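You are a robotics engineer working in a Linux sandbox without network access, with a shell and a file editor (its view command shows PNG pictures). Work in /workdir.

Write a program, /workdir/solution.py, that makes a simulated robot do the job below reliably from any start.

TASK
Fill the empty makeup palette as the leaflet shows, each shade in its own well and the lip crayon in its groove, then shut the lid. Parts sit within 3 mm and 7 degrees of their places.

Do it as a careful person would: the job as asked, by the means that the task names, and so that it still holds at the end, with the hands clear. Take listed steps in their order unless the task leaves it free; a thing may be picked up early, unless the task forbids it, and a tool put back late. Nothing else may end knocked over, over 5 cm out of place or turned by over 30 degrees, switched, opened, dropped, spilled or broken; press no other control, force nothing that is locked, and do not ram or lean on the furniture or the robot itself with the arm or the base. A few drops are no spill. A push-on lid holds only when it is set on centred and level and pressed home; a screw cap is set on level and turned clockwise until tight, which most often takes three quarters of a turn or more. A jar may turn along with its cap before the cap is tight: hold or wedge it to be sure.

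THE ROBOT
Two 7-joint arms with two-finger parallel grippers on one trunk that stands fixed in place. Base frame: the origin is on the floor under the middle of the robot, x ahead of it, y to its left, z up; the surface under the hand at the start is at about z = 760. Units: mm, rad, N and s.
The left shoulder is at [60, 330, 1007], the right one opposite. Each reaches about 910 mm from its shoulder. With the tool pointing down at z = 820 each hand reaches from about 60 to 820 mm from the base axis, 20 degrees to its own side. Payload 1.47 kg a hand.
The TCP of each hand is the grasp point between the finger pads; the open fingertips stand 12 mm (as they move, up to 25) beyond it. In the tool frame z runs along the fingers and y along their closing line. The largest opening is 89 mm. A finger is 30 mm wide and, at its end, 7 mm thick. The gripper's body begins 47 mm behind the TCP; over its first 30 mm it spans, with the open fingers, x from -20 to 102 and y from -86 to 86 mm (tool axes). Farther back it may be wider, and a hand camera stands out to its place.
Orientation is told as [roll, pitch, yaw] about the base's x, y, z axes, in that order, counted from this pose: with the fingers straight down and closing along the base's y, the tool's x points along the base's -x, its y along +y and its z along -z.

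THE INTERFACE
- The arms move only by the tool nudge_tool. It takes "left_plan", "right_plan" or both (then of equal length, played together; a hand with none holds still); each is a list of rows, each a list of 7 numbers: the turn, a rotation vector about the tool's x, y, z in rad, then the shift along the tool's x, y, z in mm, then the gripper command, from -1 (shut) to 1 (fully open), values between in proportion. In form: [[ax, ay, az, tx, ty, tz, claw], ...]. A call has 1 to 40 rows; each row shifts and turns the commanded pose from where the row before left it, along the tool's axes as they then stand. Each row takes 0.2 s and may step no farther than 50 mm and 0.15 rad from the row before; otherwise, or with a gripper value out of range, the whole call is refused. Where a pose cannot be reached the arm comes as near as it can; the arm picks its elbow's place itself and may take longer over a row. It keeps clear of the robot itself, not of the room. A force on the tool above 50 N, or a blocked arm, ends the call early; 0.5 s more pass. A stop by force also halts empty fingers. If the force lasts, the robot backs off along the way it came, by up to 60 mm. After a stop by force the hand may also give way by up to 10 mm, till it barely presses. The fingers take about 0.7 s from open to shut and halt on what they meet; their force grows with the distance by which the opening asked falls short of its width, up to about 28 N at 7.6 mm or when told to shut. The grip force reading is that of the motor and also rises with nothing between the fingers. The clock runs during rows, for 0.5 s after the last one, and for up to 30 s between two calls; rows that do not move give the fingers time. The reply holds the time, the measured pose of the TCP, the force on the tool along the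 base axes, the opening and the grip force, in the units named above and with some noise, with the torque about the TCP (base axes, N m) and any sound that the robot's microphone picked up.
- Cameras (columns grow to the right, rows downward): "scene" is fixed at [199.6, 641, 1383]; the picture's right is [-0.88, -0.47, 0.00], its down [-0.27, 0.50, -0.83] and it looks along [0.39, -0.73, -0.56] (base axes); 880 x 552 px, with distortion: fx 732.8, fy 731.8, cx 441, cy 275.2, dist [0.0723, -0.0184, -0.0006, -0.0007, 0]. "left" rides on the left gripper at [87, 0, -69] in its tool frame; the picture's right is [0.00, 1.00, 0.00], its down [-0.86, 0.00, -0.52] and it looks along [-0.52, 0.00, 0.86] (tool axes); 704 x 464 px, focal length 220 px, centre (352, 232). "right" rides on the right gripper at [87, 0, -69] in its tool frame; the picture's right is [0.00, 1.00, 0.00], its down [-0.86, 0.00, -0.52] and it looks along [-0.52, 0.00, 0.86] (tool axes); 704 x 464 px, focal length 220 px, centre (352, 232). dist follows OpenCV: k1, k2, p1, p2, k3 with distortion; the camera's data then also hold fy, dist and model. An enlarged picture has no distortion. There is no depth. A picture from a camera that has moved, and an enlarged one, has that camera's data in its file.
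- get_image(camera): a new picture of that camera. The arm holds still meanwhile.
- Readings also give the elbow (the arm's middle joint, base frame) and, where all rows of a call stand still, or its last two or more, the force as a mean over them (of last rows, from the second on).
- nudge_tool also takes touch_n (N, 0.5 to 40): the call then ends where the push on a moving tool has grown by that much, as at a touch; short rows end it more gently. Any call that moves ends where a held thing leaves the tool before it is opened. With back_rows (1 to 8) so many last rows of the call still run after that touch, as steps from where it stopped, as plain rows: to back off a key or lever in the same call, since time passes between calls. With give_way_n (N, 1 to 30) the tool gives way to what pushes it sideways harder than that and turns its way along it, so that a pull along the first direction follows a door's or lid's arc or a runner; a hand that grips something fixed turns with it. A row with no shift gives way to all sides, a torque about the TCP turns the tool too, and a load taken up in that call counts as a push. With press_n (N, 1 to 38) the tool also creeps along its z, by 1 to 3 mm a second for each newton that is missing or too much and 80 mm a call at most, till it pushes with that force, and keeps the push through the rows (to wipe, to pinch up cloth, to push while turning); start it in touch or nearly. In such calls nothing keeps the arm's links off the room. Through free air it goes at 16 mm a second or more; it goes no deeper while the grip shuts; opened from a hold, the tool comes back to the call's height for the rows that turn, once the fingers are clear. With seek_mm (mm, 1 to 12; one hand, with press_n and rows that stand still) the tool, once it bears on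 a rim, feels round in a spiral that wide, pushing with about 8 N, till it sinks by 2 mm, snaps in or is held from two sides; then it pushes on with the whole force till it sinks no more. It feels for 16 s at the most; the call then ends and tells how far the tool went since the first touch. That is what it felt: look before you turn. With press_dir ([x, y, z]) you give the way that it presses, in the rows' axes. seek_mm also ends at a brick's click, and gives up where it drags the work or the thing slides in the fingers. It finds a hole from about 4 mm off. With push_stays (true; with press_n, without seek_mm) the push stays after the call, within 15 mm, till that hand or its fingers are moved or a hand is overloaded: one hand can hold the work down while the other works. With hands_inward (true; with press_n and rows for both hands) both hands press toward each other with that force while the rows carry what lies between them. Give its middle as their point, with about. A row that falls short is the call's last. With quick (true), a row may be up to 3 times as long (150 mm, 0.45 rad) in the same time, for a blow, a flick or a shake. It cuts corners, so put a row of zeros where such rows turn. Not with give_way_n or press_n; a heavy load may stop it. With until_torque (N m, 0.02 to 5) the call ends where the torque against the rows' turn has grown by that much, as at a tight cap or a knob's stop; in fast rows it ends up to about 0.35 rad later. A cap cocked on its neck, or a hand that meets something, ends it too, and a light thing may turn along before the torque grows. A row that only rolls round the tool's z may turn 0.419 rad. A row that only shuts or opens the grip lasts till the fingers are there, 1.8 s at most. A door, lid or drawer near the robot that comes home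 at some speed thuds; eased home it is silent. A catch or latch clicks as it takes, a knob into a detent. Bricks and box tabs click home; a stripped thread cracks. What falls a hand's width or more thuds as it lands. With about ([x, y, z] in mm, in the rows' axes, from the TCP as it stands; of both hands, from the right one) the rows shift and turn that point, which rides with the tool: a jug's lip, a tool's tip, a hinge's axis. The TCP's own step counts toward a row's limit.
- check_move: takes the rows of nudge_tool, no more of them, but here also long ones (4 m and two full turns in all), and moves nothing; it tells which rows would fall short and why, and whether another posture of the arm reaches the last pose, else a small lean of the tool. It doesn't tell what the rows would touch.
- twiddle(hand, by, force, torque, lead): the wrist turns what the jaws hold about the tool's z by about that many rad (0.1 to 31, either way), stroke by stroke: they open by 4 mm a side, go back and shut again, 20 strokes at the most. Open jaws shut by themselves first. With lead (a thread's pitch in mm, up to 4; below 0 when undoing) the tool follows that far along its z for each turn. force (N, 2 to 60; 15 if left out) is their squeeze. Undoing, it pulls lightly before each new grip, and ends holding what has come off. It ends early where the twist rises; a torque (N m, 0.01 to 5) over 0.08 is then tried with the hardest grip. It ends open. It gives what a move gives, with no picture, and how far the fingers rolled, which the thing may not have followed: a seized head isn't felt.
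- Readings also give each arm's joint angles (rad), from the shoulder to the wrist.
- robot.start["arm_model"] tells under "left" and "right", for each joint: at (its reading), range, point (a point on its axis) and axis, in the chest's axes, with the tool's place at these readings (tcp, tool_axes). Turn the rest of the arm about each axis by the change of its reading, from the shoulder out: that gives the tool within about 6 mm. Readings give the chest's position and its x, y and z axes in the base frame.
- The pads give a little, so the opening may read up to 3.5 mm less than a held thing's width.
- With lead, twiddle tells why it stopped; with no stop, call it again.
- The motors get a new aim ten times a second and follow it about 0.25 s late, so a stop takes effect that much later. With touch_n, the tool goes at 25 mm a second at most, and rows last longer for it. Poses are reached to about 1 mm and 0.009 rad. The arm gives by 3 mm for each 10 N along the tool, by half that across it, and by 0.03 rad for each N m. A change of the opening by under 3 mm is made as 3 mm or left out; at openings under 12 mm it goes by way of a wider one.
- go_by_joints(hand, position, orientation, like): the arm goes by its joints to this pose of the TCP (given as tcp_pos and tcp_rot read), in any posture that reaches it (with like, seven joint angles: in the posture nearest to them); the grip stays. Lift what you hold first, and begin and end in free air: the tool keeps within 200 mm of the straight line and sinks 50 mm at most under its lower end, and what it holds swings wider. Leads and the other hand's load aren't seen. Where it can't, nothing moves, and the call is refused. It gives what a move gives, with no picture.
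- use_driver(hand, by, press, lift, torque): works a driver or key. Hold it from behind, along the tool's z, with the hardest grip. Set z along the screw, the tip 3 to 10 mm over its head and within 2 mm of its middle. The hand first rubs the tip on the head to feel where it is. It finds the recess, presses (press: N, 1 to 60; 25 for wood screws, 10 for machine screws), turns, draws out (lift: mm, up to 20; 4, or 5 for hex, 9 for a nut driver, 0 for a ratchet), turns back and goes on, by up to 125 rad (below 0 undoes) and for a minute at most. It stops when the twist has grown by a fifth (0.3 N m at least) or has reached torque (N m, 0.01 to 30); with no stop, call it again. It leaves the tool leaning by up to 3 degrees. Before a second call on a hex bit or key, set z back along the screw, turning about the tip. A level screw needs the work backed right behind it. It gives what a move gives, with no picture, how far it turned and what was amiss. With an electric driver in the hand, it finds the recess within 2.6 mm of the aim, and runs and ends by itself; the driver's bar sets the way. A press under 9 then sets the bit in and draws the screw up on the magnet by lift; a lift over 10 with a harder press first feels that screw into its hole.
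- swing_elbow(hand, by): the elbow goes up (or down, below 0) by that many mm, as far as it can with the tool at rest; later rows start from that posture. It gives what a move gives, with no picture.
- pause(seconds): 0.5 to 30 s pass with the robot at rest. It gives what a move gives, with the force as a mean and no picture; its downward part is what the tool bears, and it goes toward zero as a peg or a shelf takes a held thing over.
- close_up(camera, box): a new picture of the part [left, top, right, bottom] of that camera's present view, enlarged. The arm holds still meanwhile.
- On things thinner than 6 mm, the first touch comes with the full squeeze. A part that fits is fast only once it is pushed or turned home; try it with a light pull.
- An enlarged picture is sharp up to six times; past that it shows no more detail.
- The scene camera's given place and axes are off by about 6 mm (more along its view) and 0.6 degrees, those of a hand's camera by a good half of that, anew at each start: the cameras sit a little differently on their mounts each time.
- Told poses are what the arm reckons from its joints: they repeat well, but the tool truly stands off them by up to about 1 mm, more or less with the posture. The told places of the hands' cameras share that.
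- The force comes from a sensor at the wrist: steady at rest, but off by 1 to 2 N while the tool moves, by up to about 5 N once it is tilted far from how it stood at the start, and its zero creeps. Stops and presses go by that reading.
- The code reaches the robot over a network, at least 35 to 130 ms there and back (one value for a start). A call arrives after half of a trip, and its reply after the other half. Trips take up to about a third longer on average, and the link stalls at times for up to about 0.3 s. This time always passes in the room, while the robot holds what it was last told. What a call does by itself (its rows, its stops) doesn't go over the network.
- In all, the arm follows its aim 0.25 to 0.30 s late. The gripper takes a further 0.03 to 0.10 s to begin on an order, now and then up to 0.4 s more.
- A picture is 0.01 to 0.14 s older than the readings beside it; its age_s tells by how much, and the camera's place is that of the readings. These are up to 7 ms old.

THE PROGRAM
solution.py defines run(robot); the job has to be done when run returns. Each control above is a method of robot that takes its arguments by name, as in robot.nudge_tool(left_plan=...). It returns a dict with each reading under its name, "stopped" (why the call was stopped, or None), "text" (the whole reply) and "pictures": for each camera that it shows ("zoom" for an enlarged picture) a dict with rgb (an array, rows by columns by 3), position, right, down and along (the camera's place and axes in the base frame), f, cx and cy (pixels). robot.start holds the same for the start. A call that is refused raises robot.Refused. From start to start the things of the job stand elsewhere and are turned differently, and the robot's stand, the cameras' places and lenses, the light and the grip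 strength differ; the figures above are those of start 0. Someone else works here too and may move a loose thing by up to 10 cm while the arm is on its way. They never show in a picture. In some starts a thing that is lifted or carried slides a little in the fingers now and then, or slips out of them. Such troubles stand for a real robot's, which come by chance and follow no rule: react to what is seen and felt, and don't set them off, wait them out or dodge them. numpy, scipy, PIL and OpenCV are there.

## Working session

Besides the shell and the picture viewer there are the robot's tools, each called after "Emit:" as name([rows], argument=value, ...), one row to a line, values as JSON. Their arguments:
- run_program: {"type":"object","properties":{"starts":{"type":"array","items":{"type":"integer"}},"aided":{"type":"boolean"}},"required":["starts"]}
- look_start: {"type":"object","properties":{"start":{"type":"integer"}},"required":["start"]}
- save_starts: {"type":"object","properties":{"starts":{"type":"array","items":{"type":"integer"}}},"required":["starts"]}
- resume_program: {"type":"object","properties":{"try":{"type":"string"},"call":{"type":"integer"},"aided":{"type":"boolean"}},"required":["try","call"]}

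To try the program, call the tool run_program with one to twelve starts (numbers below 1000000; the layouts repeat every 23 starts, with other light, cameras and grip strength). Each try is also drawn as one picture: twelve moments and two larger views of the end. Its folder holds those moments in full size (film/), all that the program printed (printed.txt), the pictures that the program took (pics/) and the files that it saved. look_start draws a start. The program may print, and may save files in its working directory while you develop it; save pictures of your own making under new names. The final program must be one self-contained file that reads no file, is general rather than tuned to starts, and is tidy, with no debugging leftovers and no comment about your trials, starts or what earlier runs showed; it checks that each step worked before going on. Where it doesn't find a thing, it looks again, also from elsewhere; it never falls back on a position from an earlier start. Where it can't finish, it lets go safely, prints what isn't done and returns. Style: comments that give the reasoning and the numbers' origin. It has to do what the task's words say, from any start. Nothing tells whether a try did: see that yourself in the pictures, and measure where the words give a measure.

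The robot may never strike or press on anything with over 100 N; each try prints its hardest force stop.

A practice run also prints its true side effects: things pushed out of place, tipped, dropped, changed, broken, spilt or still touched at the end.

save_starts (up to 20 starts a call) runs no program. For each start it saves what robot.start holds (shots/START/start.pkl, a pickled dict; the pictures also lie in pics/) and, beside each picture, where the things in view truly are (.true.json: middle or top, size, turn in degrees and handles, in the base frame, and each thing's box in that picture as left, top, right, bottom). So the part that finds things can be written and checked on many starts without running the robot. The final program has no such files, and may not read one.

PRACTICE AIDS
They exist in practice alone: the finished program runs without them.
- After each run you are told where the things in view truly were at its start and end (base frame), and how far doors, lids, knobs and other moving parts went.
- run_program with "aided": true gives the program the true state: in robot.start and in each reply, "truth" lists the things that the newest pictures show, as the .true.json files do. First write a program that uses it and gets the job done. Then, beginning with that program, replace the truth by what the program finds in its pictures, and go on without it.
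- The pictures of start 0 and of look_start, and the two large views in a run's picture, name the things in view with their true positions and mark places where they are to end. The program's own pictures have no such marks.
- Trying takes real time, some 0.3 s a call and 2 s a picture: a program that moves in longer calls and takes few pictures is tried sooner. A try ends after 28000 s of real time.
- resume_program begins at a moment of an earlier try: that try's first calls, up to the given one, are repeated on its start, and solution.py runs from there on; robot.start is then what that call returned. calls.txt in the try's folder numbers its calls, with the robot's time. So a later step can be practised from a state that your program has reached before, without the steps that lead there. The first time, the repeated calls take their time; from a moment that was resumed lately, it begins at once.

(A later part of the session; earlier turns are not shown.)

```bash
cd /workdir && cat src/e_plan.py
```

```text
# ---------------------------------------------------------------------------------------------
# What the arms can reach, and what the hands would touch
# ---------------------------------------------------------------------------------------------

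SIDE = {"left": 1, "right": -1}
SHOULDER = {hand: np.array([60.0, 330.0 * side, 1007.0]) for hand, side in SIDE.items()}
DOWN = np.diag([-1.0, 1.0, -1.0])   # the tool's axes at roll = pitch = yaw = 0
WIDEST = 89.0
# From the arm's model: the wrist lies 247 mm up the tool's axis and 76 mm off it, and at most 649 mm
# from the shoulder. The last joint's stops leave out 5 degrees of yaw on each side of the arm's bearing.
WRIST_UP, WRIST_OFF = 247.0, 76.0
STRETCH = (230.0, 640.0)
YAW_GAP = 0.17


def poses_of(stances):
    """Tool poses from stances. A stance is x, y, z, yaw, and the lean as a level rotation vector."""
    stances = np.atleast_2d(stances)
    leans = Rotation.from_rotvec(np.c_[stances[:, 4:], np.zeros(len(stances))])
    poses = np.tile(np.eye(4), (len(stances), 1, 1))
    poses[:, :3, :3] = (leans * Rotation.from_rotvec(np.outer(stances[:, 3], EZ))).as_matrix() @ DOWN
    poses[:, :3, 3] = stances[:, :3]
    return poses


def middle_yaw(hand, places):
    """The yaw that puts the last joint in the middle of its range."""
    out = places[..., :2] - SHOULDER[hand][:2]
    return np.arctan2(out[..., 1], out[..., 0]) + SIDE[hand] * np.pi


def crossing(hand, place):
    """How far a place lies over on the other hand's side."""
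    return max(-place[1] * SIDE[hand], 0)


def stance_of(hand, pose, last_joint=0.0):
    """The stance of a pose, with the yaw counted so that the last joint is nearest to that angle."""
    up = -pose[:3, 2]
    lean = unit(np.cross(EZ, up)) * np.arccos(np.clip(up[2], -1, 1))
    yaw = yaw_of(turn(-lean) @ pose[:3, :3] @ DOWN)
    middle = middle_yaw(hand, pose[:3, 3]) + SIDE[hand] * last_joint
    return np.r_[pose[:3, 3], middle + wrap(yaw - middle), lean[:2]]


def between(a, b, step, angle):
    """Evenly spaced stances from a to b, no more than `step` mm and `angle` rad apart."""
    count = max(np.linalg.norm((b - a)[:3]) / step, np.linalg.norm((b - a)[3:]) / angle)
    return np.linspace(a, b, max(int(np.ceil(count)), 1) + 1)


def strain(hand, stances):
    """For each stance: 0 where the arm is at ease, up to about 5 near its limits, infinite beyond them."""
    stances = np.atleast_2d(stances)
    axes = poses_of(stances)[:, :3, 2]
    out = stances[:, :3] - WRIST_UP * axes - SHOULDER[hand]
    along = (out * axes).sum(1)
    stretch = np.hypot(along, np.linalg.norm(out - along[:, None] * axes, axis=1) - WRIST_OFF)
    yaw_left = np.pi - YAW_GAP - np.abs(stances[:, 3] - middle_yaw(hand, stances))
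    cost = (np.maximum(stretch - STRETCH[1] + 28, 0) / 12) ** 2 + np.maximum(0.15 - yaw_left, 0) * 10
    return np.where((stretch > STRETCH[0]) & (stretch < STRETCH[1]) & (yaw_left > 0), cost, np.inf)


def fingertip(width):
    """How far the fingertips stand beyond the TCP. They swing on 55 mm links: 12 mm open, 25 mm near shut."""
    return np.sqrt(55 ** 2 - (width / 2 - 9.0) ** 2) - 30.0


def box_points(low, high, spacing):
    """Points all over the surface of a box."""
    axes = [np.linspace(a, b, int(np.ceil((b - a) / spacing)) + 1) for a, b in zip(low, high)]
    points = np.stack(np.meshgrid(*axes), -1).reshape(-1, 3)
    return points[(np.isclose(points, low) | np.isclose(points, high)).any(1)]


@functools.lru_cache(None)
def hand_points(width):
    """The hand's surface in the tool frame, from the task's figures and from pictures of the other hand."""
    inner, tip = width / 2, fingertip(width)
    links = np.linspace((0, inner + 18, -15), (0, 56 + width / 3, -45), 5)
    links = np.vstack([links, np.linspace(links[-1], (0, 53, -85), 4)])
    finger = np.vstack([box_points((-15.5, inner, tip - 10), (15.5, inner + 7, tip), 5.5),
                        box_points((-16, inner, -25), (16, inner + 13, tip - 10), 11),
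                        links + 10 * EX, links - 10 * EX])
    return np.vstack([finger, finger * (1, -1, 1),
                      box_points((-28, -53, -85), (28, 53, -47), 19),       # body
                      box_points((-38, -53, -200), (38, 53, -85), 20),
                      box_points((74, -15, -100), (111, 15, -66), 19),      # camera and its strut
                      box_points((38, -8, -125), (74, 8, -85), 20),
                      box_points((-57, -25, -120), (-33, 25, -82), 19)])    # the housing opposite


@functools.lru_cache(None)
def part_points(kind):
    points = box_points(np.negative(HALF[kind]), HALF[kind], 7)
    if kind != "square":
        across = [0, 1] if kind == "round" else [0, 2]
        points[:, across] *= np.minimum(1, HALF[kind][0] / np.maximum(np.hypot(*points.T[across]), 1))[:, None]
    return points


class Solid:
    """A box or an upright cylinder, grown by a margin."""

    def __init__(self, pose, low, high, margin=0.0, cylinder=False):
        self.pose = pose @ frame(np.add(low, high) / 2)
        self.half, self.margin, self.cylinder = np.subtract(high, low) / 2, margin, cylinder

    @classmethod
    def of_part(cls, kind, pose, margin):
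        return cls(pose, np.negative(HALF[kind]), HALF[kind], margin, kind == "round")

    def distances(self, points):
        local = np.abs((points - self.pose[:3, 3]) @ self.pose[:3, :3])
        if self.cylinder:
            local[:, 0], local[:, 1] = np.hypot(local[:, 0], local[:, 1]), 0
        out = local - self.half
        return np.linalg.norm(np.maximum(out, 0), axis=1) + np.minimum(out.max(1), 0) - self.margin


def in_sight(points, eye, solids, reach=90):
    """Which points no solid hides. Only the first `reach` mm toward the eye are looked at."""
    rays = points[:, None] + unit(eye - points)[:, None] * np.arange(2, reach, 3.0)[:, None]
    seen = np.ones(len(points), bool)
    for solid in solids:
        seen &= solid.distances(rays.reshape(-1, 3)).reshape(rays.shape[:2]).min(1) > 0
    return seen


AMPLE = 8.0     # room beyond this isn't measured


def room_round(stances, points, solids):
    """For each stance, the least distance between any solid and points that ride with the tool."""
    poses = poses_of(stances)
    cloud = (points @ poses[:, :3, :3].transpose(0, 2, 1) + poses[:, None, :3, 3]).reshape(-1, 3)
    least = np.full(len(cloud), AMPLE)
    for solid in solids:
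        extent = np.abs(solid.pose[:3, :3]) @ solid.half + solid.margin + AMPLE
        near = np.flatnonzero(cloud[:, 2] < solid.pose[2, 3] + extent[2])
        near = near[(np.abs(cloud[near] - solid.pose[:3, 3]) < extent).all(1)]
        least[near] = np.minimum(least[near], solid.distances(cloud[near]))
    return least.reshape(len(poses), -1).min(1)


def find_route(hand, start, goal, points, solids):
    """The stances to pass through on a clear way to the goal, or None.

    Places over and round both ends are joined into a graph, and only the legs of its shortest way are
    checked. Ways that keep low and back from the table's front edge are preferred, so that a part that
    slips doesn't fall far.
    """
    # Either end may lie within the solids' margins. Near that end the way may do so too, but no deeper.
    leeway = np.minimum(room_round([start, goal], points, solids), 0) - 0.1

    def clear(a, b):
        stances = between(a, b, 6, 0.05)
        near = np.linalg.norm(stances[:, None, :3] - [start[:3], goal[:3]], axis=-1) < 40
        in_reach = np.isfinite(strain(hand, stances[len(stances) // 2:] if a is start else stances)).all()
        return in_reach and (room_round(stances, points, solids) >= (near * leeway).min(1)).all()

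    if clear(start, goal):
        return [goal]
    vias = [end + np.r_[-back * poses_of(end)[0, :3, 2], 0, 0, 0] for end in (start, goal) for back in (40, 90, 150)]
    for share, z in itertools.product((0, 0.5, 1), (0, 880, 965)):
        base = start + share * (goal - start)
        base[2] = max(base[2], z)
        for x, y in ((60, 0), (-130, 0), *itertools.product((0, -60), (0, -90, 90)), (0, -210), (0, 210)):
            vias += [np.r_[base[:3] + (x, y, 0), start[3:] + turned * (goal - start)[3:]] for turned in (0, 1)]
    vias = np.unique(np.array(vias), axis=0)
    vias = vias[np.isfinite(strain(hand, vias)) & (room_round(vias, points, solids) > 3)]
    nodes = [start, goal, *vias]
    table = np.array(nodes)
    lengths = np.linalg.norm((table[:, None] - table) * (1, 1, 3, 40, 40, 40), axis=-1) + 40
    lengths += 6 * np.maximum(min(start[0], goal[0]) - table[:, 0], 0)
    checked = set()
    while True:
        _, before = dijkstra(lengths, indices=0, return_predecessors=True)
        if before[1] < 0:
            return None
        way = [1]
        while way[0] != 0:
            way.insert(0, before[way[0]])
        for i, j in zip(way, way[1:]):
            if (i, j) not in checked and not clear(nodes[i], nodes[j]):
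                lengths[i, j] = lengths[j, i] = np.inf
                break
            checked.add((i, j))
        else:
            return [nodes[i] for i in way[1:]]


# ---------------------------------------------------------------------------------------------
# Ways to take and to set down a part
# ---------------------------------------------------------------------------------------------

# How far the fingertips reach below a part's top. A seated part stands 8 mm above the deck; the crayon
# has to be held past its middle, so it is let go a little above its seat.
BITE = {"square": 6.5, "round": 6.5, "crayon": 9.5}
SPARE_OPENINGS = (12.0, 6.0)    # on the way down to a part: where there is room, and in a tight place
RELEASE_OPENING = 5.0   # on letting go: pans in the palette stand only 12 mm apart
TAKE_HOVER = 34.0       # these two carry a part's underside 8 mm or more over the others
SET_HOVER = 22.0
LEANS = (0, -0.12, 0.12, -0.24, 0.24, -0.36, 0.36, -0.5, 0.5)


def breadth(kind):
    return 2 * HALF[kind][0]


def twins(kind, pose):
    """The poses in which a part looks and fits the same."""
    if kind == "crayon":
        across = unit(np.cross(pose[:3, 1], EZ))
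        pose = frame(pose[:3, 3], np.column_stack([across, pose[:3, 1], np.cross(across, pose[:3, 1])]))
        return [pose @ level(0, 0, 0, yaw) @ frame(axes=turn(roll * EY))
                for yaw in (0, np.pi) for roll in (0, -0.08, 0.08, -0.16, 0.16, -0.35, 0.35)]
    count = 4 if kind == "square" else 24
    return [pose @ level(0, 0, 0, 2 * np.pi * i / count) for i in range(count)]


def grip_on(kind, lean):
    """The tool's pose in a part's frame, closing along the part's x and leaning about it.

    Leaning outward lengthens the reach. It dips one corner of the fingertips, which then sets the
    depth and is brought toward the part's middle.
    """
    axes = turn(lean * EX) @ turn(np.pi / 2 * EZ) @ DOWN
    tips = np.array([0, np.clip(35 * lean, -9, 9), HALF[kind][2] - BITE[kind] + 15.5 * abs(np.sin(lean))])
    return frame(tips - fingertip(breadth(kind)) * axes[:, 2], axes)


def deep_grip(kind, lean):
    """A grip at any lean, with the fingertips 2 mm short of the planes of the faces they point at."""
    axes = turn(lean * EX) @ turn(np.pi / 2 * EZ) @ DOWN
    tips = np.sign(axes[:, 2].round(3)) * (np.subtract(HALF[kind], 2) - 15.5 * np.abs(axes[:, 0]))
    return frame(tips - fingertip(breadth(kind)) * axes[:, 2], axes)


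def plain_grips(kind):
    """(the least it costs, grip) for each grip on a part that lies face up."""
    return [((lean / 0.25) ** 2, grip_on(kind, lean)) for lean in LEANS]


def turning_grips(kind):
    """The same for a tumbled pan: square to each face, and aslant on each edge.

    Held on an edge, it turns by a quarter as the tool goes from a lean of 35 degrees on the camera's side
    to one of 55 on the other. Both leave 23 mm under the hand's back.
    """
    return [(0, deep_grip(kind, np.radians(90 * face + lean))) for lean in (0, 35) for face in range(4)]


def rolled(kind, pose, quarters):
    """A pan that lies face up at this pose, after so many quarter turns in place."""
    rise = (HALF[kind][1] - HALF[kind][2]) * (quarters % 2)
    return shifted(pose, rise * EZ) @ frame(axes=turn(quarters * np.pi / 2 * EX))


def above_take(tool):
    return shifted(tool, TAKE_HOVER * tool[:3, 2] / tool[2, 2])


def above_set(tool):
    return shifted(tool, SET_HOVER * EZ)


def approach_cost(hand, tool, hover, width, solids):
    """How awkward it is to come down from `hover` to `tool`; infinite where it can't be done."""
    # Leaning farther, the hand's back would come down among the parts, or the wrist would have to flip.
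    outward = tool[:2, 2] @ unit(tool[:2, 3] - SHOULDER[hand][:2])
    if tool[2, 2] > -0.55 or tool[2, 0] < -0.6 or abs(outward) > 0.62:
        return np.inf
    low, high = stance_of(hand, tool), stance_of(hand, hover)
    cost = strain(hand, [low, high]).max()
    if np.isinf(cost) or abs(low[3] - high[3]) > 1:
        return np.inf
    room = room_round(np.linspace(low, high, 4), hand_points(width), solids).min()
    return cost + np.square(low[4:] / 0.25).sum() + max(4 - room, 0) / 2 if room > 0 else np.inf


def lifted_clear(tool, kind, surface):
    """The tool's pose, raised as far as it takes to keep the fingertips off a level surface."""
    lowest = apply(tool, hand_points(breadth(kind)))[:, 2].min()
    return shifted(tool, max(surface + 0.6 - lowest, 0) * EZ)


def holding(kind, pose, grip):
    """The tool's pose on a part. One that lies wholly or partly in a well is gripped higher up."""
    underside = apply(pose, part_points(kind))[:, 2].min()
    return lifted_clear(pose @ grip, kind, DECK if underside > BOARD + 6 else max(underside, TABLE))


def ways_to_take(hand, kind, pose, grip, opening, solids):
    """(cost, the tool's yaw, twin) of each way to take a part at `pose` with this grip."""
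    ways = []
    for twin in twins(kind, pose):
        tool = holding(kind, twin, grip)
        cost = approach_cost(hand, tool, above_take(tool), opening, solids)
        ways.append((cost + 2 * (tool - twin @ grip)[2, 3], stance_of(hand, tool)[3], twin))
    return [way for way in ways if np.isfinite(way[0])]


def ways_to_set(hand, kind, pose, grip, solids):
    """The same for setting a part down, on the board or in a well."""
    ways = []
    for twin in twins(kind, pose):
        tool = holding(kind, twin, grip)
        drop = tool[2, 3] - (twin @ grip)[2, 3]
        if drop < WELL_DEPTH - 1.5:
            cost = approach_cost(hand, tool, above_set(tool), breadth(kind) + RELEASE_OPENING, solids)
            ways.append((cost + drop / 2, stance_of(hand, tool)[3], twin))
    return [way for way in ways if np.isfinite(way[0])]


Move = collections.namedtuple("Move", "cost hand grip opening source target")
NO_MOVE = Move(np.inf, None, None, None, None, None)


def best_move(kind, source, target, solids, grips=plain_grips):
    """The easiest way for one hand to bring a part from one pose to another."""
    best = NO_MOVE
    for opening, extra in zip(np.add(SPARE_OPENINGS, breadth(kind)), (0, 4)):
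        for (least, grip), hand in itertools.product(grips(kind), SIDE):
            if extra + least > best.cost:
                break
            sets = ways_to_set(hand, kind, target, grip, solids)
            takes = ways_to_take(hand, kind, source, grip, opening, solids) if sets else ()
            for take, put in itertools.product(takes, sets):
                cost = extra + take[0] + put[0] + 0.25 * abs(take[1] - put[1])
                if cost < best.cost:
                    best = Move(cost, hand, grip, opening, take[2], put[2])
    return best


def can_take(part, solids):
    grips = turning_grips(part.kind) if part.tumbled else plain_grips(part.kind)
    return any(ways_to_take(hand, part.kind, part.pose, grip, breadth(part.kind) + SPARE_OPENINGS[-1], solids)
               for (_, grip), hand in itertools.product(grips, SIDE))


# ---------------------------------------------------------------------------------------------
# Ways to push with shut fingers
# ---------------------------------------------------------------------------------------------

def tips_of(axes, depth):
    """The lowest `depth` mm of the shut fingers, from the TCP and along the base's axes."""
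    points = hand_points(0) @ axes.T
    return points[points[:, 2] < points[:, 2].min() + depth]


def on_lid(lid, across, axes, closing):
    """The tool's pose in which the shut fingers just bear on the lid, reaching 10 mm below its front edge."""
    length = LID_LENGTH + TAB_LENGTH * (closing and across == 0)    # the tab is flush with the glass
    edge = apply(lid, (-length, across, LID_THICKNESS * closing))
    normal = lid[:3, 2] if closing else -lid[:3, 2]
    tips = tips_of(axes, 10.1)
    anchor = np.r_[tips[:, :2].mean(0), tips[:, 2].min() + 10]
    away = normal * (1, 1, 0)
    return frame(edge - anchor - away * ((tips - anchor) @ normal).min() / (away @ normal), axes)


def easiest_path(case, path_for, solids):
    """(cost, hand, stances) of the easiest path of shut fingers, which path_for(tool axes) gives as poses."""
    best = (np.inf, None, None)
    place = path_for(DOWN)[0][:3, 3]
    for lean, hand, yaw in itertools.product((0, 0.12, 0.24, 0.36, 0.48, 0.6, 0.72), SIDE, np.arange(8) * np.pi / 4):
        sideways = np.cross(unit((place - SHOULDER[hand]) * (1, 1, 0)), EZ)
        axes = turn(lean * sideways) @ turn((yaw_of(case) + yaw) * EZ) @ DOWN
        stances = np.array([stance_of(hand, pose) for pose in path_for(axes)])
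        # The fingers go edge first: their broad sides have a step, under which the lid's edge would catch.
        awkward = 10 * abs(np.sin(yaw)) + (lean / 0.25) ** 2 + abs(stances[0, 3]) / 4 + crossing(hand, place) / 200
        cost = strain(hand, stances).max() + awkward
        if cost < best[0] and np.ptp(stances[:, 3]) < 1 and room_round(stances, hand_points(0), solids).min() > 0:
            best = (cost, hand, stances)
    return best


def fingertip_path(case, places, solids):
    """The same for bringing the fingertips to these places."""
    return easiest_path(case, lambda axes: [frame(at - tips_of(axes, 0.5).mean(0), axes) for at in places], solids)


def lid_path(case, start, end, solids):
    """The same for pushing the lid from one angle to another: in its middle, or near a corner if that is far easier."""
    closing = end < start
    lids = [lid_pose(case, angle) for angle in np.linspace(start, end, int(abs(end - start) / 0.04) + 2)]

    def path_for(across, axes):
        poses = [on_lid(lid, across, axes, closing) for lid in lids]
        # The run-up is short, as there are only 45 mm between the open lid and the leaflet.
        return [shifted(poses[0], (8 if closing else -12) * case[:3, 0]), *poses]

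    paths = {across: easiest_path(case, functools.partial(path_for, across), solids) for across in (0, -85, 85)}
    return paths[min(paths, key=lambda across: paths[across][0] + abs(across) / 30)]
```

```bash
cd /workdir && cat src/f_arm.py src/g_scene.py
```

```text
# ---------------------------------------------------------------------------------------------
# An arm
# ---------------------------------------------------------------------------------------------

class Trouble(Exception):
    """A step didn't work out. The job looks again and tries anew."""


class Missing(Trouble):
    """A part wasn't found in a search of the whole table, so trying again at once is of no use."""


class OutOfReach(Trouble):
    """No hand can look at this place. Nothing has moved, so a search can go on elsewhere."""


class Arm:
    def __init__(self, robot, hand):
        self.robot, self.hand, self.reply = robot, hand, robot.start
        self.aim = self.stance      # the commanded pose, from which a call's rows go on
        self.lag = np.zeros(6)      # how far it lately stayed behind its aim, on average
        self.opening = WIDEST       # as asked
        self.clicked = False
        self.part = None            # what it holds,
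        self.held = None            # that part's pose in the tool's frame,
        self.taken_at = None        # and the tool's pose as it gripped
        self.mount = np.eye(4)
        self.first_view = View(robot.start["pictures"][hand], self.mount)
        self.camera = inverse(self.pose) @ self.first_view.told

    def reading(self, name):
        return self.reply[f"{self.hand}_{name}"]

    @property
    def pose(self):
        return frame(self.reading("tcp_pos"), Rotation.from_euler("xyz", self.reading("tcp_rot")).as_matrix() @ DOWN)

    @property
    def stance(self):
        return stance_of(self.hand, self.pose, self.reading("joint angles")[6])

    @property
    def width(self):
        return self.reading("gripper_width")

    @property
    def splay(self):
        """How far the elbow is swung aside: the third joint reads 0 with the elbow on top."""
        return abs(self.reading("joint angles")[2])

    def play(self, stances, **options):
        """Go through these stances, one a row. Gives why the robot stopped early, or None."""
        for first in range(0, len(stances), 40):
            poses = poses_of([self.aim, *stances[first:first + 40]])
            steps = [inverse(a) @ b for a, b in zip(poses, poses[1:])]
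            claw = 2 * self.opening / WIDEST - 1
            rows = [np.r_[turn_vector(step[:3, :3]), step[:3, 3], claw].tolist() for step in steps]
            self.reply = self.robot.nudge_tool(**{self.hand + "_plan": rows}, **options)
            self.clicked |= any("heard" in line and "click" in line for line in self.reply["text"].splitlines())
            self.aim = np.array(stances[first:first + 40][-1])
            say(*news(self.reply, options))
            if self.reply["stopped"] or "press_n" in options:
                self.aim, self.lag = self.stance, np.zeros(6)
                return self.reply["stopped"]
            self.lag = (self.lag + np.clip(self.aim - self.stance, -1.5, 1.5)) / 2
        return None

    def rest(self):
        return self.play([self.aim] * 3)

    def move(self, goal, step, rest=0, **options):
        """Go straight to a stance in rows of at most `step` mm, and stay there for `rest` rows."""
        stances = between(self.aim, goal, step, np.clip(0.004 * step, 0.02, 0.135))
        return self.play([*stances[1:], *[goal] * rest], **options)

    def creep(self, pose, step, **options):
        """A short move that allows for the half millimetre by which the arm stays behind its aim."""
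        return self.move(stance_of(self.hand, pose, self.reading("joint angles")[6]) + self.lag, step, **options)

    def press(self, force, offsets):
        """Push straight down while going through these level offsets, one a row."""
        stances = np.tile(self.aim, (len(offsets), 1))
        stances[:, :2] += offsets
        return self.play(stances, press_n=force, press_dir=(-self.pose[2, :3]).tolist())

    def travel(self, route, step):
        """Follow a route, halting at each corner so that it isn't cut."""
        for goal in route:
            # An arm that sets out with its elbow aside winds its shoulder up against a stop.
            if self.splay > 0.45:
                self.reply = self.robot.swing_elbow(hand=self.hand, by=150)
            stopped = self.move(goal, step, rest=2)
            for _ in range(4):      # after a long move the elbow may still be settling
                if not stopped and np.linalg.norm((self.stance - goal)[:3]) > 2:
                    stopped = self.rest()
            if stopped:
                raise Trouble(f"the {self.hand} arm was {stopped}")
            off = self.stance - goal
            if np.linalg.norm(off[:3]) > (6 if goal[2] < 950 else 15) or np.linalg.norm(off[3:]) > 0.05:
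                say("short", goal, off, self.reading("joint angles"))
                self.aim = self.stance
                raise Trouble(f"the {self.hand} arm fell short")

    def open_to(self, opening):
        if opening != self.opening:
            self.opening = opening
            self.play([self.aim] * 2)

    def grips(self, kind):
        """Whether the shut fingers stand at this part's breadth. The pads give by up to 3.5 mm."""
        return self.opening == 0 and abs(self.width - breadth(kind) + 1) < 3

    def pixel(self, pose, point):
        """Where a point shows in the camera's whole picture, with the tool at this pose."""
        local = apply(inverse(pose @ self.camera @ self.mount), point)
        return local[:2] / max(local[2], 1) * self.first_view.f + self.first_view.centre

    def sees(self, pose, point):
        """Whether the picture would have room for a pan at this point: 25 pixels are about 30 mm."""
        return (np.abs(self.pixel(pose, point) - self.first_view.centre) < self.first_view.centre - 25).all()

    def look(self, point, zoom):
        """An enlarged picture round a point."""
        size = np.array(self.first_view.rgb.shape[1::-1])
        half = size / zoom / 2
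        middle = np.clip(self.pixel(self.pose, point), half, size - half)
        box = np.r_[middle - half, middle + half].round().astype(int).tolist()
        return View(self.robot.close_up(camera=self.hand, box=box)["pictures"]["zoom"], self.mount)

    def fingers(self):
        """The fingers as solids, for what they hide."""
        inner, tip = self.width / 2, fingertip(self.width)
        return [Solid(self.pose, (-16, low, -45), (16, low + 14, tip), 1.5) for low in (inner, -inner - 14)]


# ---------------------------------------------------------------------------------------------
# What is known of the table, and getting to know it
# ---------------------------------------------------------------------------------------------

HIGH = 965.0            # from here the fingertips pass 20 mm over the upright lid's tab
SAME_SHADE = 0.4        # in white light, a pan and its drawing differ by less
NEAR_ITS_PLACE = (8, 8, 0.7, 0.004, 0.004, 0.05)    # the palette slides easily, but stays level


class Scene:
    def __init__(self, robot):
        self.robot = robot
        self.arms = {hand: Arm(robot, hand) for hand in SIDE}
        self.case = self.leaflet = None
        self.lid = LID_OPEN
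        self.light = None       # its colour on the table
        self.shades = None      # the shade that belongs in each well,
        self.slack = np.full(len(WELLS), SAME_SHADE)    # and how far from that its part may look
        self.loose = []         # the parts that lie about or are held
        self.seated = {}        # the part in each filled well
        self.surveyed = []      # the poses at which a tumbled pan was looked for

    def deck(self, margin=0.0, top=0.0):
        return Solid(self.case, (-CASE_HALF[0], -CASE_HALF[1], BOARD - DECK), (*CASE_HALF, top), margin)

    def on_deck(self, part):
        return self.deck().distances(part.pose[None, :3, 3] - 7 * EZ)[0] < 16 and part.pose[2, 3] > DECK - 3

    def lid_solids(self, angle, margin):
        pose = lid_pose(self.case, angle)
        return [Solid(pose, (-LID_LENGTH, -CASE_HALF[1], 0), (0, CASE_HALF[1], LID_THICKNESS), margin),
                Solid(pose, (-LID_LENGTH - TAB_LENGTH, -TAB_HALF, 0), (-LID_LENGTH, TAB_HALF, LID_THICKNESS), margin)]

    def solids(self, without=(), margin=1.0, lid=None):
        """All that is in the way. The margins cover what isn't known of each thing and of the hand."""
        solids = [Solid(np.eye(4), (0, -900, TABLE - 50), (1200, 900, TABLE))]
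        if self.case is not None:
            solids.append(self.deck(margin - 1))
            if "lid" not in without:
                solids += self.lid_solids(self.lid if lid is None else lid, margin + 3)
        if self.leaflet is not None:
            solids.append(Solid(self.leaflet, *LEAFLET_BOX, margin + 3))
        solids += [Solid.of_part(WELLS[well][0], seat_of(self.case, well), margin) for well in self.seated]
        return solids + [Solid.of_part(part.kind, part.pose, margin) for part in self.loose if part not in without]

    def bodies(self, without=()):
        """What a loose part can't lie in. The palette reaches only up to its wells' floor."""
        table, _, *others = self.solids(without, margin=0)
        return [table, self.deck(top=-WELL_DEPTH), *others]

    def follow(self, arm, goal):
        """Go to a stance by a clear way."""
        points = hand_points(arm.opening)
        if arm.part is not None:
            points = np.vstack([hand_points(breadth(arm.part.kind)), apply(arm.held, part_points(arm.part.kind))])
        route = find_route(arm.hand, arm.aim, goal, points, self.solids(without=[arm.part], margin=4))
        if route is None:
            raise Trouble(f"there is no clear way for the {arm.hand} hand")
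        arm.travel(route, 45 if arm.part is None else 30)

    def park(self, arm):
        """Put a hand high and out at its own side."""
        place = np.array([400, 440 * SIDE[arm.hand], 1020.0])
        if np.linalg.norm(arm.aim[:3] - place) > 10:
            middle = middle_yaw(arm.hand, place)
            self.follow(arm, np.r_[place, middle + np.clip(arm.aim[3] - middle, -2.6, 2.6), 0, 0])

    def go(self, arm, pose):
        """Go to a pose by a clear way, with the other hand out of it."""
        for other in self.arms.values():
            # Only near its shoulder can an arm bring a wound-up elbow back on top.
            if other is not arm or (arm.splay > 1.3 and arm.part is None):
                self.park(other)
        self.follow(arm, stance_of(arm.hand, pose))

    def overlook(self, point, zoom, offset=(20, 0), z=HIGH, yaw=0.0, pitch=0.0, hands=tuple(SIDE)):
        """A picture of a point from about `offset` beside it. The camera rides 87 mm behind the tool."""
        options = []
        for hand, back, turned, lean in itertools.product(hands, (-50, 0, 50, 100), (0, 0.3, 0.6, 0.9), (0, 0.2, 0.4)):
            place = np.array([point[0] + offset[0] - back, point[1] + offset[1], z])
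            sideways = np.cross(unit((place - SHOULDER[hand]) * (1, 1, 0)), EZ)
            axes = turn(lean * sideways) @ turn((yaw + turned) * SIDE[hand] * EZ) @ turn(pitch * EY) @ DOWN
            stance = stance_of(hand, frame(place, axes))
            # The hand stays with its camera toward the robot, so that it needn't spin between pictures.
            spin = abs(stance[3] - (yaw + turned) * SIDE[hand]) > 1
            awkward = abs(back) / 40 + turned + 4 * lean + crossing(hand, place) / 100 + 10 * spin
            cost = strain(hand, stance)[0] + awkward + 8 * (not self.arms[hand].sees(frame(place, axes), point))
            options.append((cost, hand, stance))
        for cost, hand, stance in sorted(options, key=lambda option: option[0]):
            arm = self.arms[hand]
            if np.isfinite(cost) and room_round(stance, hand_points(arm.opening), self.solids())[0] >= AMPLE:
                self.go(arm, poses_of(stance)[0])
                return arm.look(point, zoom)
        raise OutOfReach("there is no place to look from")

    def find_case(self):
        """Find the palette anywhere on the table."""
        def views():
            if self.case is None:
                yield from (arm.first_view for arm in self.arms.values())
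            else:
                yield self.overlook(self.case[:3, 3], 1.5, offset=(-20, 0), z=1000)
            for x, y in ((620, 0), (680, -120), (680, 120), (520, -120), (520, 120)):
                yield self.overlook((x, y, DECK), 1.3, offset=(-60, 0), z=1000)

        # A palette that is nearly full looks much the same from both sides, but it won't have turned far.
        angles = np.radians(np.arange(0, 360, 4))
        if self.seated:
            angles = yaw_of(self.case) + np.radians(np.arange(-60, 61, 4))
        for view in views():
            rough = search_case(view, self.seated, angles)
            pose = fit_case(view, rough, self.seated, (20, 20, 5, 0.01, 0.01, 0.3))
            if pose is not None:
                self.case = level(*pose[:2, 3], DECK, yaw_of(pose))
                return
        raise Trouble("the palette isn't in sight")

    def track_case(self, view, filled, hiding=()):
        """The palette's pose as this close picture shows it, or None."""
        above = [part for part in self.loose if part.pose[2, 3] > DECK + 4]
        hiding = [*hiding, *(Solid.of_part(part.kind, part.pose, 1.0) for part in above)]
        pose = fit_case(view, self.case, filled, NEAR_ITS_PLACE, (8, 5, 3, 2, 1.2, 1.0), hiding)
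        if pose is None:
            say("   no case")
            return None
        say("   case", *diff(self.case, pose))
        self.case = level(*pose[:2, 3], DECK, yaw_of(pose))
        return level(*pose[:3, 3], yaw_of(pose))

    def find_lid(self):
        """Measure how far the lid stands open. From a little to one side its frame isn't seen edge-on."""
        for offset in ((-20, -90), (-20, 90), (-90, -30), (50, 30)):
            angle = lid_angle(self.overlook(apply(self.case, (80, 0, 70)), 1.5, offset, z=1030), self.case)
            if angle is not None:
                self.lid = angle
                return
        raise Trouble("the lid isn't seen to stand open")

    def calibrate_cameras(self):
        """Look at the palette from three places with each hand, one of them with the hand turned."""
        sightings, floors = {hand: [] for hand in SIDE}, []
        for hand, side in SIDE.items():
            for offset, z, yaw in (((-20, 130), 1000, 0), ((-20, -30), 1000, 0), ((0, 10), HIGH, 1.5),
                                   ((-40, 60), HIGH, 0.8), ((20, 60), HIGH, 1.2)):
                if len(sightings[hand]) < 3:
                    view = self.overlook(self.case[:3, 3], 2.0, (offset[0], offset[1] * side), z, yaw, hands=[hand])
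                    rough = search_case(view, (), yaw_of(self.case) + np.radians((-3, 0, 3)))
                    pose = fit_case(view, rough, (), (20, 20, 10, 0.03, 0.03, 0.1))
                    if pose is not None:
                        sightings[hand].append((view.told, inverse(view.pose) @ pose))
                        floors += [view.colour(pose @ frame((x, y, -WELL_DEPTH)), 8) for _, x, y in WELLS[:10]]
            if len(sightings[hand]) < 3:
                raise Trouble("the palette isn't where it was")
        case, mounts, worst = calibrate(sightings, self.case)
        say("  calibrated", worst)
        if worst > 3:   # twice what the arms' own error explains
            raise Trouble("the palette moved between the pictures")
        self.case = case
        # The wells' floors are a warm grey: about half of their tint is the light's.
        self.light = np.sqrt(np.median(unit(np.array(floors)), axis=0))
        for hand, mount in mounts.items():
            self.arms[hand].mount = mount

    def read_leaflet(self):
        """Read the leaflet behind the palette. From high up the lid's glass doesn't mirror the table."""
        behind = self.case[:3, 3] + (170, 0, 70)
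        best = None
        for hand, offset, z in (("right", (-190, -20), 1040), ("right", (-150, -70), 1060), ("left", (-190, 10), 1040),
                                ("right", (-230, -120), 1000), ("left", (-150, 90), 1080)):
            place = search_drawing(self.overlook(behind, 1.8, offset, z, pitch=-0.35, hands=[hand]), self.case)
            reading = read_drawing(self.arms[hand].look(place, 5), place)
            say("  leaflet", reading and reading[0], reading and reading[1][:3, 3] - self.case[:3, 3])
            best = max(filter(None, (best, reading)), key=lambda found: found[0], default=None)
            if best and best[0] > 0.88:     # with less, the lid's frame covers one edge of the drawing
                break
        if best is None:
            raise Trouble("the leaflet can't be read")
        _, self.leaflet, colours = best
        self.shades = [shade(colour * self.light) for colour in colours] + [np.zeros(2)]

    def match(self, parts, wells):
        """Share parts out among wells, all at once. Gives {well: (part, how far off its shade is)}."""
        costs = np.array([[np.square(part.shade - self.shades[well]).sum() * (0.25 if part.burnt else 1)
                           + 100 * (part.kind != WELLS[well][0]) for well in wells] for part in parts])
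        pairs = zip(*linear_sum_assignment(costs.reshape(len(parts), len(wells))))
        return {wells[j]: (parts[i], np.sqrt(costs[i, j])) for i, j in pairs if costs[i, j] < 100}

    def empty_wells(self):
        return [well for well in range(len(WELLS)) if well not in self.seated]

    def allotted(self):
        """The loose part that belongs in each empty well."""
        return {well: part for well, (part, _) in self.match(self.loose, self.empty_wells()).items()}

    def wanting(self, besides=()):
        """The empty wells for which no part of the right shade is known."""
        matched = self.match([*self.loose, *besides], self.empty_wells())
        return [well for well in self.empty_wells() if well not in matched or matched[well][1] > self.slack[well]]

    def note(self, found):
        """Add a sighting to what is known."""
        if any(np.linalg.norm(found.pose[:3, 3] - seat_of(self.case, well)[:3, 3]) < 8 for well in self.seated):
            return
        if not TABLE + 2 < found.pose[2, 3] < DECK + 30 or found.tumbled:
            return
        for part in self.loose:
            if part.kind == found.kind and (gap(part.pose, found.pose) < 14 or part.kind == "crayon"):
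                part.absorb(found)
                return
        alike = [part for part in self.loose if part.kind == found.kind and part.may_be(found) and not part.tumbled]
        self.loose.append(found)
        for part in alike:      # it may be a known one that someone has moved, by up to 100 mm
            if gap(part.pose, found.pose) < 115 and not self.look_at(part):
                say("  gone from", part.pose[:3, 3])
                self.loose.remove(part)

    def recognise(self, part, seen):
        """Take a sighting for this part, unless it is of another shade or shows another part. Gives whether it is."""
        others = [other.pose[:3, 3] for other in (*self.loose, *self.seated.values()) if other is not part]
        if seen is None or not seen.may_be(part) or any(np.linalg.norm(seen.pose[:3, 3] - at) < 10 for at in others):
            return False
        part.absorb(seen)
        return True

    def look_at(self, part):
        """Look at a part from above. Gives whether it still lies about there."""
        for offset in ((20, 0), (-30, 40), (70, -40)):
            view = self.overlook(part.pose[:3, 3], 3.3, offset)
            if self.recognise(part, fit_part(view, part.kind, part.pose, hiding=[self.deck()])):
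                return True
        return False

    def survey(self, part):
        """Measure what may be a pan, lying any way up, from three sides. Gives whether it is one."""
        self.surveyed.append(part.pose)
        place, solids = part.pose[:3, 3], self.bodies(without=[part])
        for arm in self.arms.values():
            arm.opening = WIDEST    # shut fingers may hide it

        def hidden(offset):
            eye = apply(poses_of([*place[:2] + offset, HIGH, 0, 0, 0])[0], self.arms["left"].camera[:3, 3])
            return not in_sight(place[None], eye, self.lid_solids(self.lid, 12), 180)[0]

        offsets = sorted(((-70, 0), (60, 130), (60, -130), (-70, 130), (-70, -130)), key=hidden)[:3]
        views = [self.overlook(place, 3.3, offset) for offset in offsets]
        _, pose = fit_tumbled(views, part.colours * len(views), part.kind, place, solids)
        # Gloss changes its colour from view to view, so it is fitted again with the colours seen there.
        colours = [view.colour(frame(pose[:3, 3]), 5) for view in views]
        score, pose = fit_tumbled(views, colours, part.kind, pose[:3, 3], solids)
        say("  tumbled", score, pose[:3, 3], np.degrees(tilt_of(pose)))

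        def shows_line(way):
            return any(seen and gap(seen.pose, way) < 6 for seen in (fit_part(view, part.kind, way) for view in views))

        # Its top is the face that shows the line. If none does, it is the lower one; that is checked once it is turned.
        ways = sorted((pose, pose @ frame(axes=turn(np.pi * EX))), key=lambda way: way[2, 2])
        part.pose = next(filter(shows_line, ways), ways[0])
        say("  top", np.degrees(tilt_of(part.pose)), [shows_line(way) for way in ways])
        return score > SILHOUETTE_SEEN and sum(part.may_be(Part(part.kind, pose, c, 0)) for c in colours) >= 2

    def search_tumbled(self, kind, patches):
        """Look for a pan that shows no silver line, among pairs of (view, plain patch) that no part explains."""
        solids, known = self.bodies(), [*self.loose, *self.seated.values()]
        likely = []
        for view, (place, _, colour) in patches:
            part = Part(kind, frame(place), colour, 0)
            explained = any(gap(part.pose, other.pose) < 20 and part.may_be(other) for other in known)
            # While a pan is missing, one of a like shade may stand in for it, so it is tried against all wells.
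            if not explained and (part.burnt or len(self.wanting([part])) < len(self.wanting())):
                part.quality, part.pose = fit_tumbled([view], [colour], kind, place, solids)
                if part.quality > SILHOUETTE_SEEN:
                    likely.append(part)
        # The best come first, but places that were surveyed before give way to the others.
        likely.sort(key=lambda part: 0.1 * sum(gap(part.pose, pose) < 15 for pose in self.surveyed) - part.quality)
        say("  likely", kind, [(part.pose[:3, 3].round().tolist(), round(float(part.quality), 2)) for part in likely])
        chosen = []
        for part in likely:
            if len(chosen) < 8 and all(gap(part.pose, other.pose) > 15 for other in chosen):
                chosen.append(part)
        for part in chosen:
            with contextlib.suppress(OutOfReach):
                if self.survey(part):
                    self.loose.append(part)
                    return

    def scan_patch(self, middle, offset):
        """Note the parts round a place on the table. Gives the pairs of (view, plain patch) there."""
        half = (66, 95)     # a little more than half the patches' spacing
        view = self.overlook((*middle, BOARD + 10), 3.3, offset)
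        patches = plain_patches(view, middle, half)
        for pan in search_pans(view, patches):
            self.note(pan)
        rough = rough_crayon(view, middle, half) if CRAYON_WELL in self.wanting() else None
        if rough is not None:
            crayon = best_seen([fit_crayon(self.overlook(rough[:3, 3], 3.3, offset), rough)])
            if crayon is not None:
                self.note(crayon)
        return [(view, patch) for patch in patches]

    def scan(self, near=None):
        """Look for loose parts patch by patch; with `near`, nearest first and no longer than needed.

        A pan's silver line shows from about 3 pixels a mm on, which makes a patch 110 by 170 mm.
        Each round covers more ground, from other places.
        """
        rounds = (((-168, -56, 56), (-252, -84, 84, 252), (20, 0)),
                  ((-220, -110, 0, 110), (-336, -168, 0, 168, 336), (-30, 40)),
                  ((-168, -56, 56, 168), (-420, -252, -84, 84, 252, 420), (70, -40)))
        for xs, ys, offset in rounds:
            middles = [self.case[:2, 3] + (x, y) for i, y in enumerate(ys) for x in xs[::(-1) ** i]]
            if near is not None:
                middles.sort(key=lambda middle: np.linalg.norm((middle - near[:2]) / (110, 170)))
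            patches = []
            for middle in middles:
                with contextlib.suppress(OutOfReach):
                    patches += self.scan_patch(middle, offset)
                if near is not None and not self.wanting():
                    return
            say("  round done", {w: round(float(o), 2) for w, (_, o) in sorted(self.match(self.loose, self.empty_wells()).items())}, len(self.loose))
            for well in self.wanting():
                if near is not None and well != CRAYON_WELL and well not in self.allotted():
                    self.search_tumbled(WELLS[well][0], patches)
            if not self.wanting():
                return
            near = self.case[:3, 3] if near is None else near

    def find_parts(self):
        """The first search. It tells how far the light shifts each pan's shade, which later ones allow for."""
        self.scan()
        for well, (_, off) in self.match(self.loose, self.empty_wells()).items():
            self.slack[well] = max(SAME_SHADE, off + 0.15)
```

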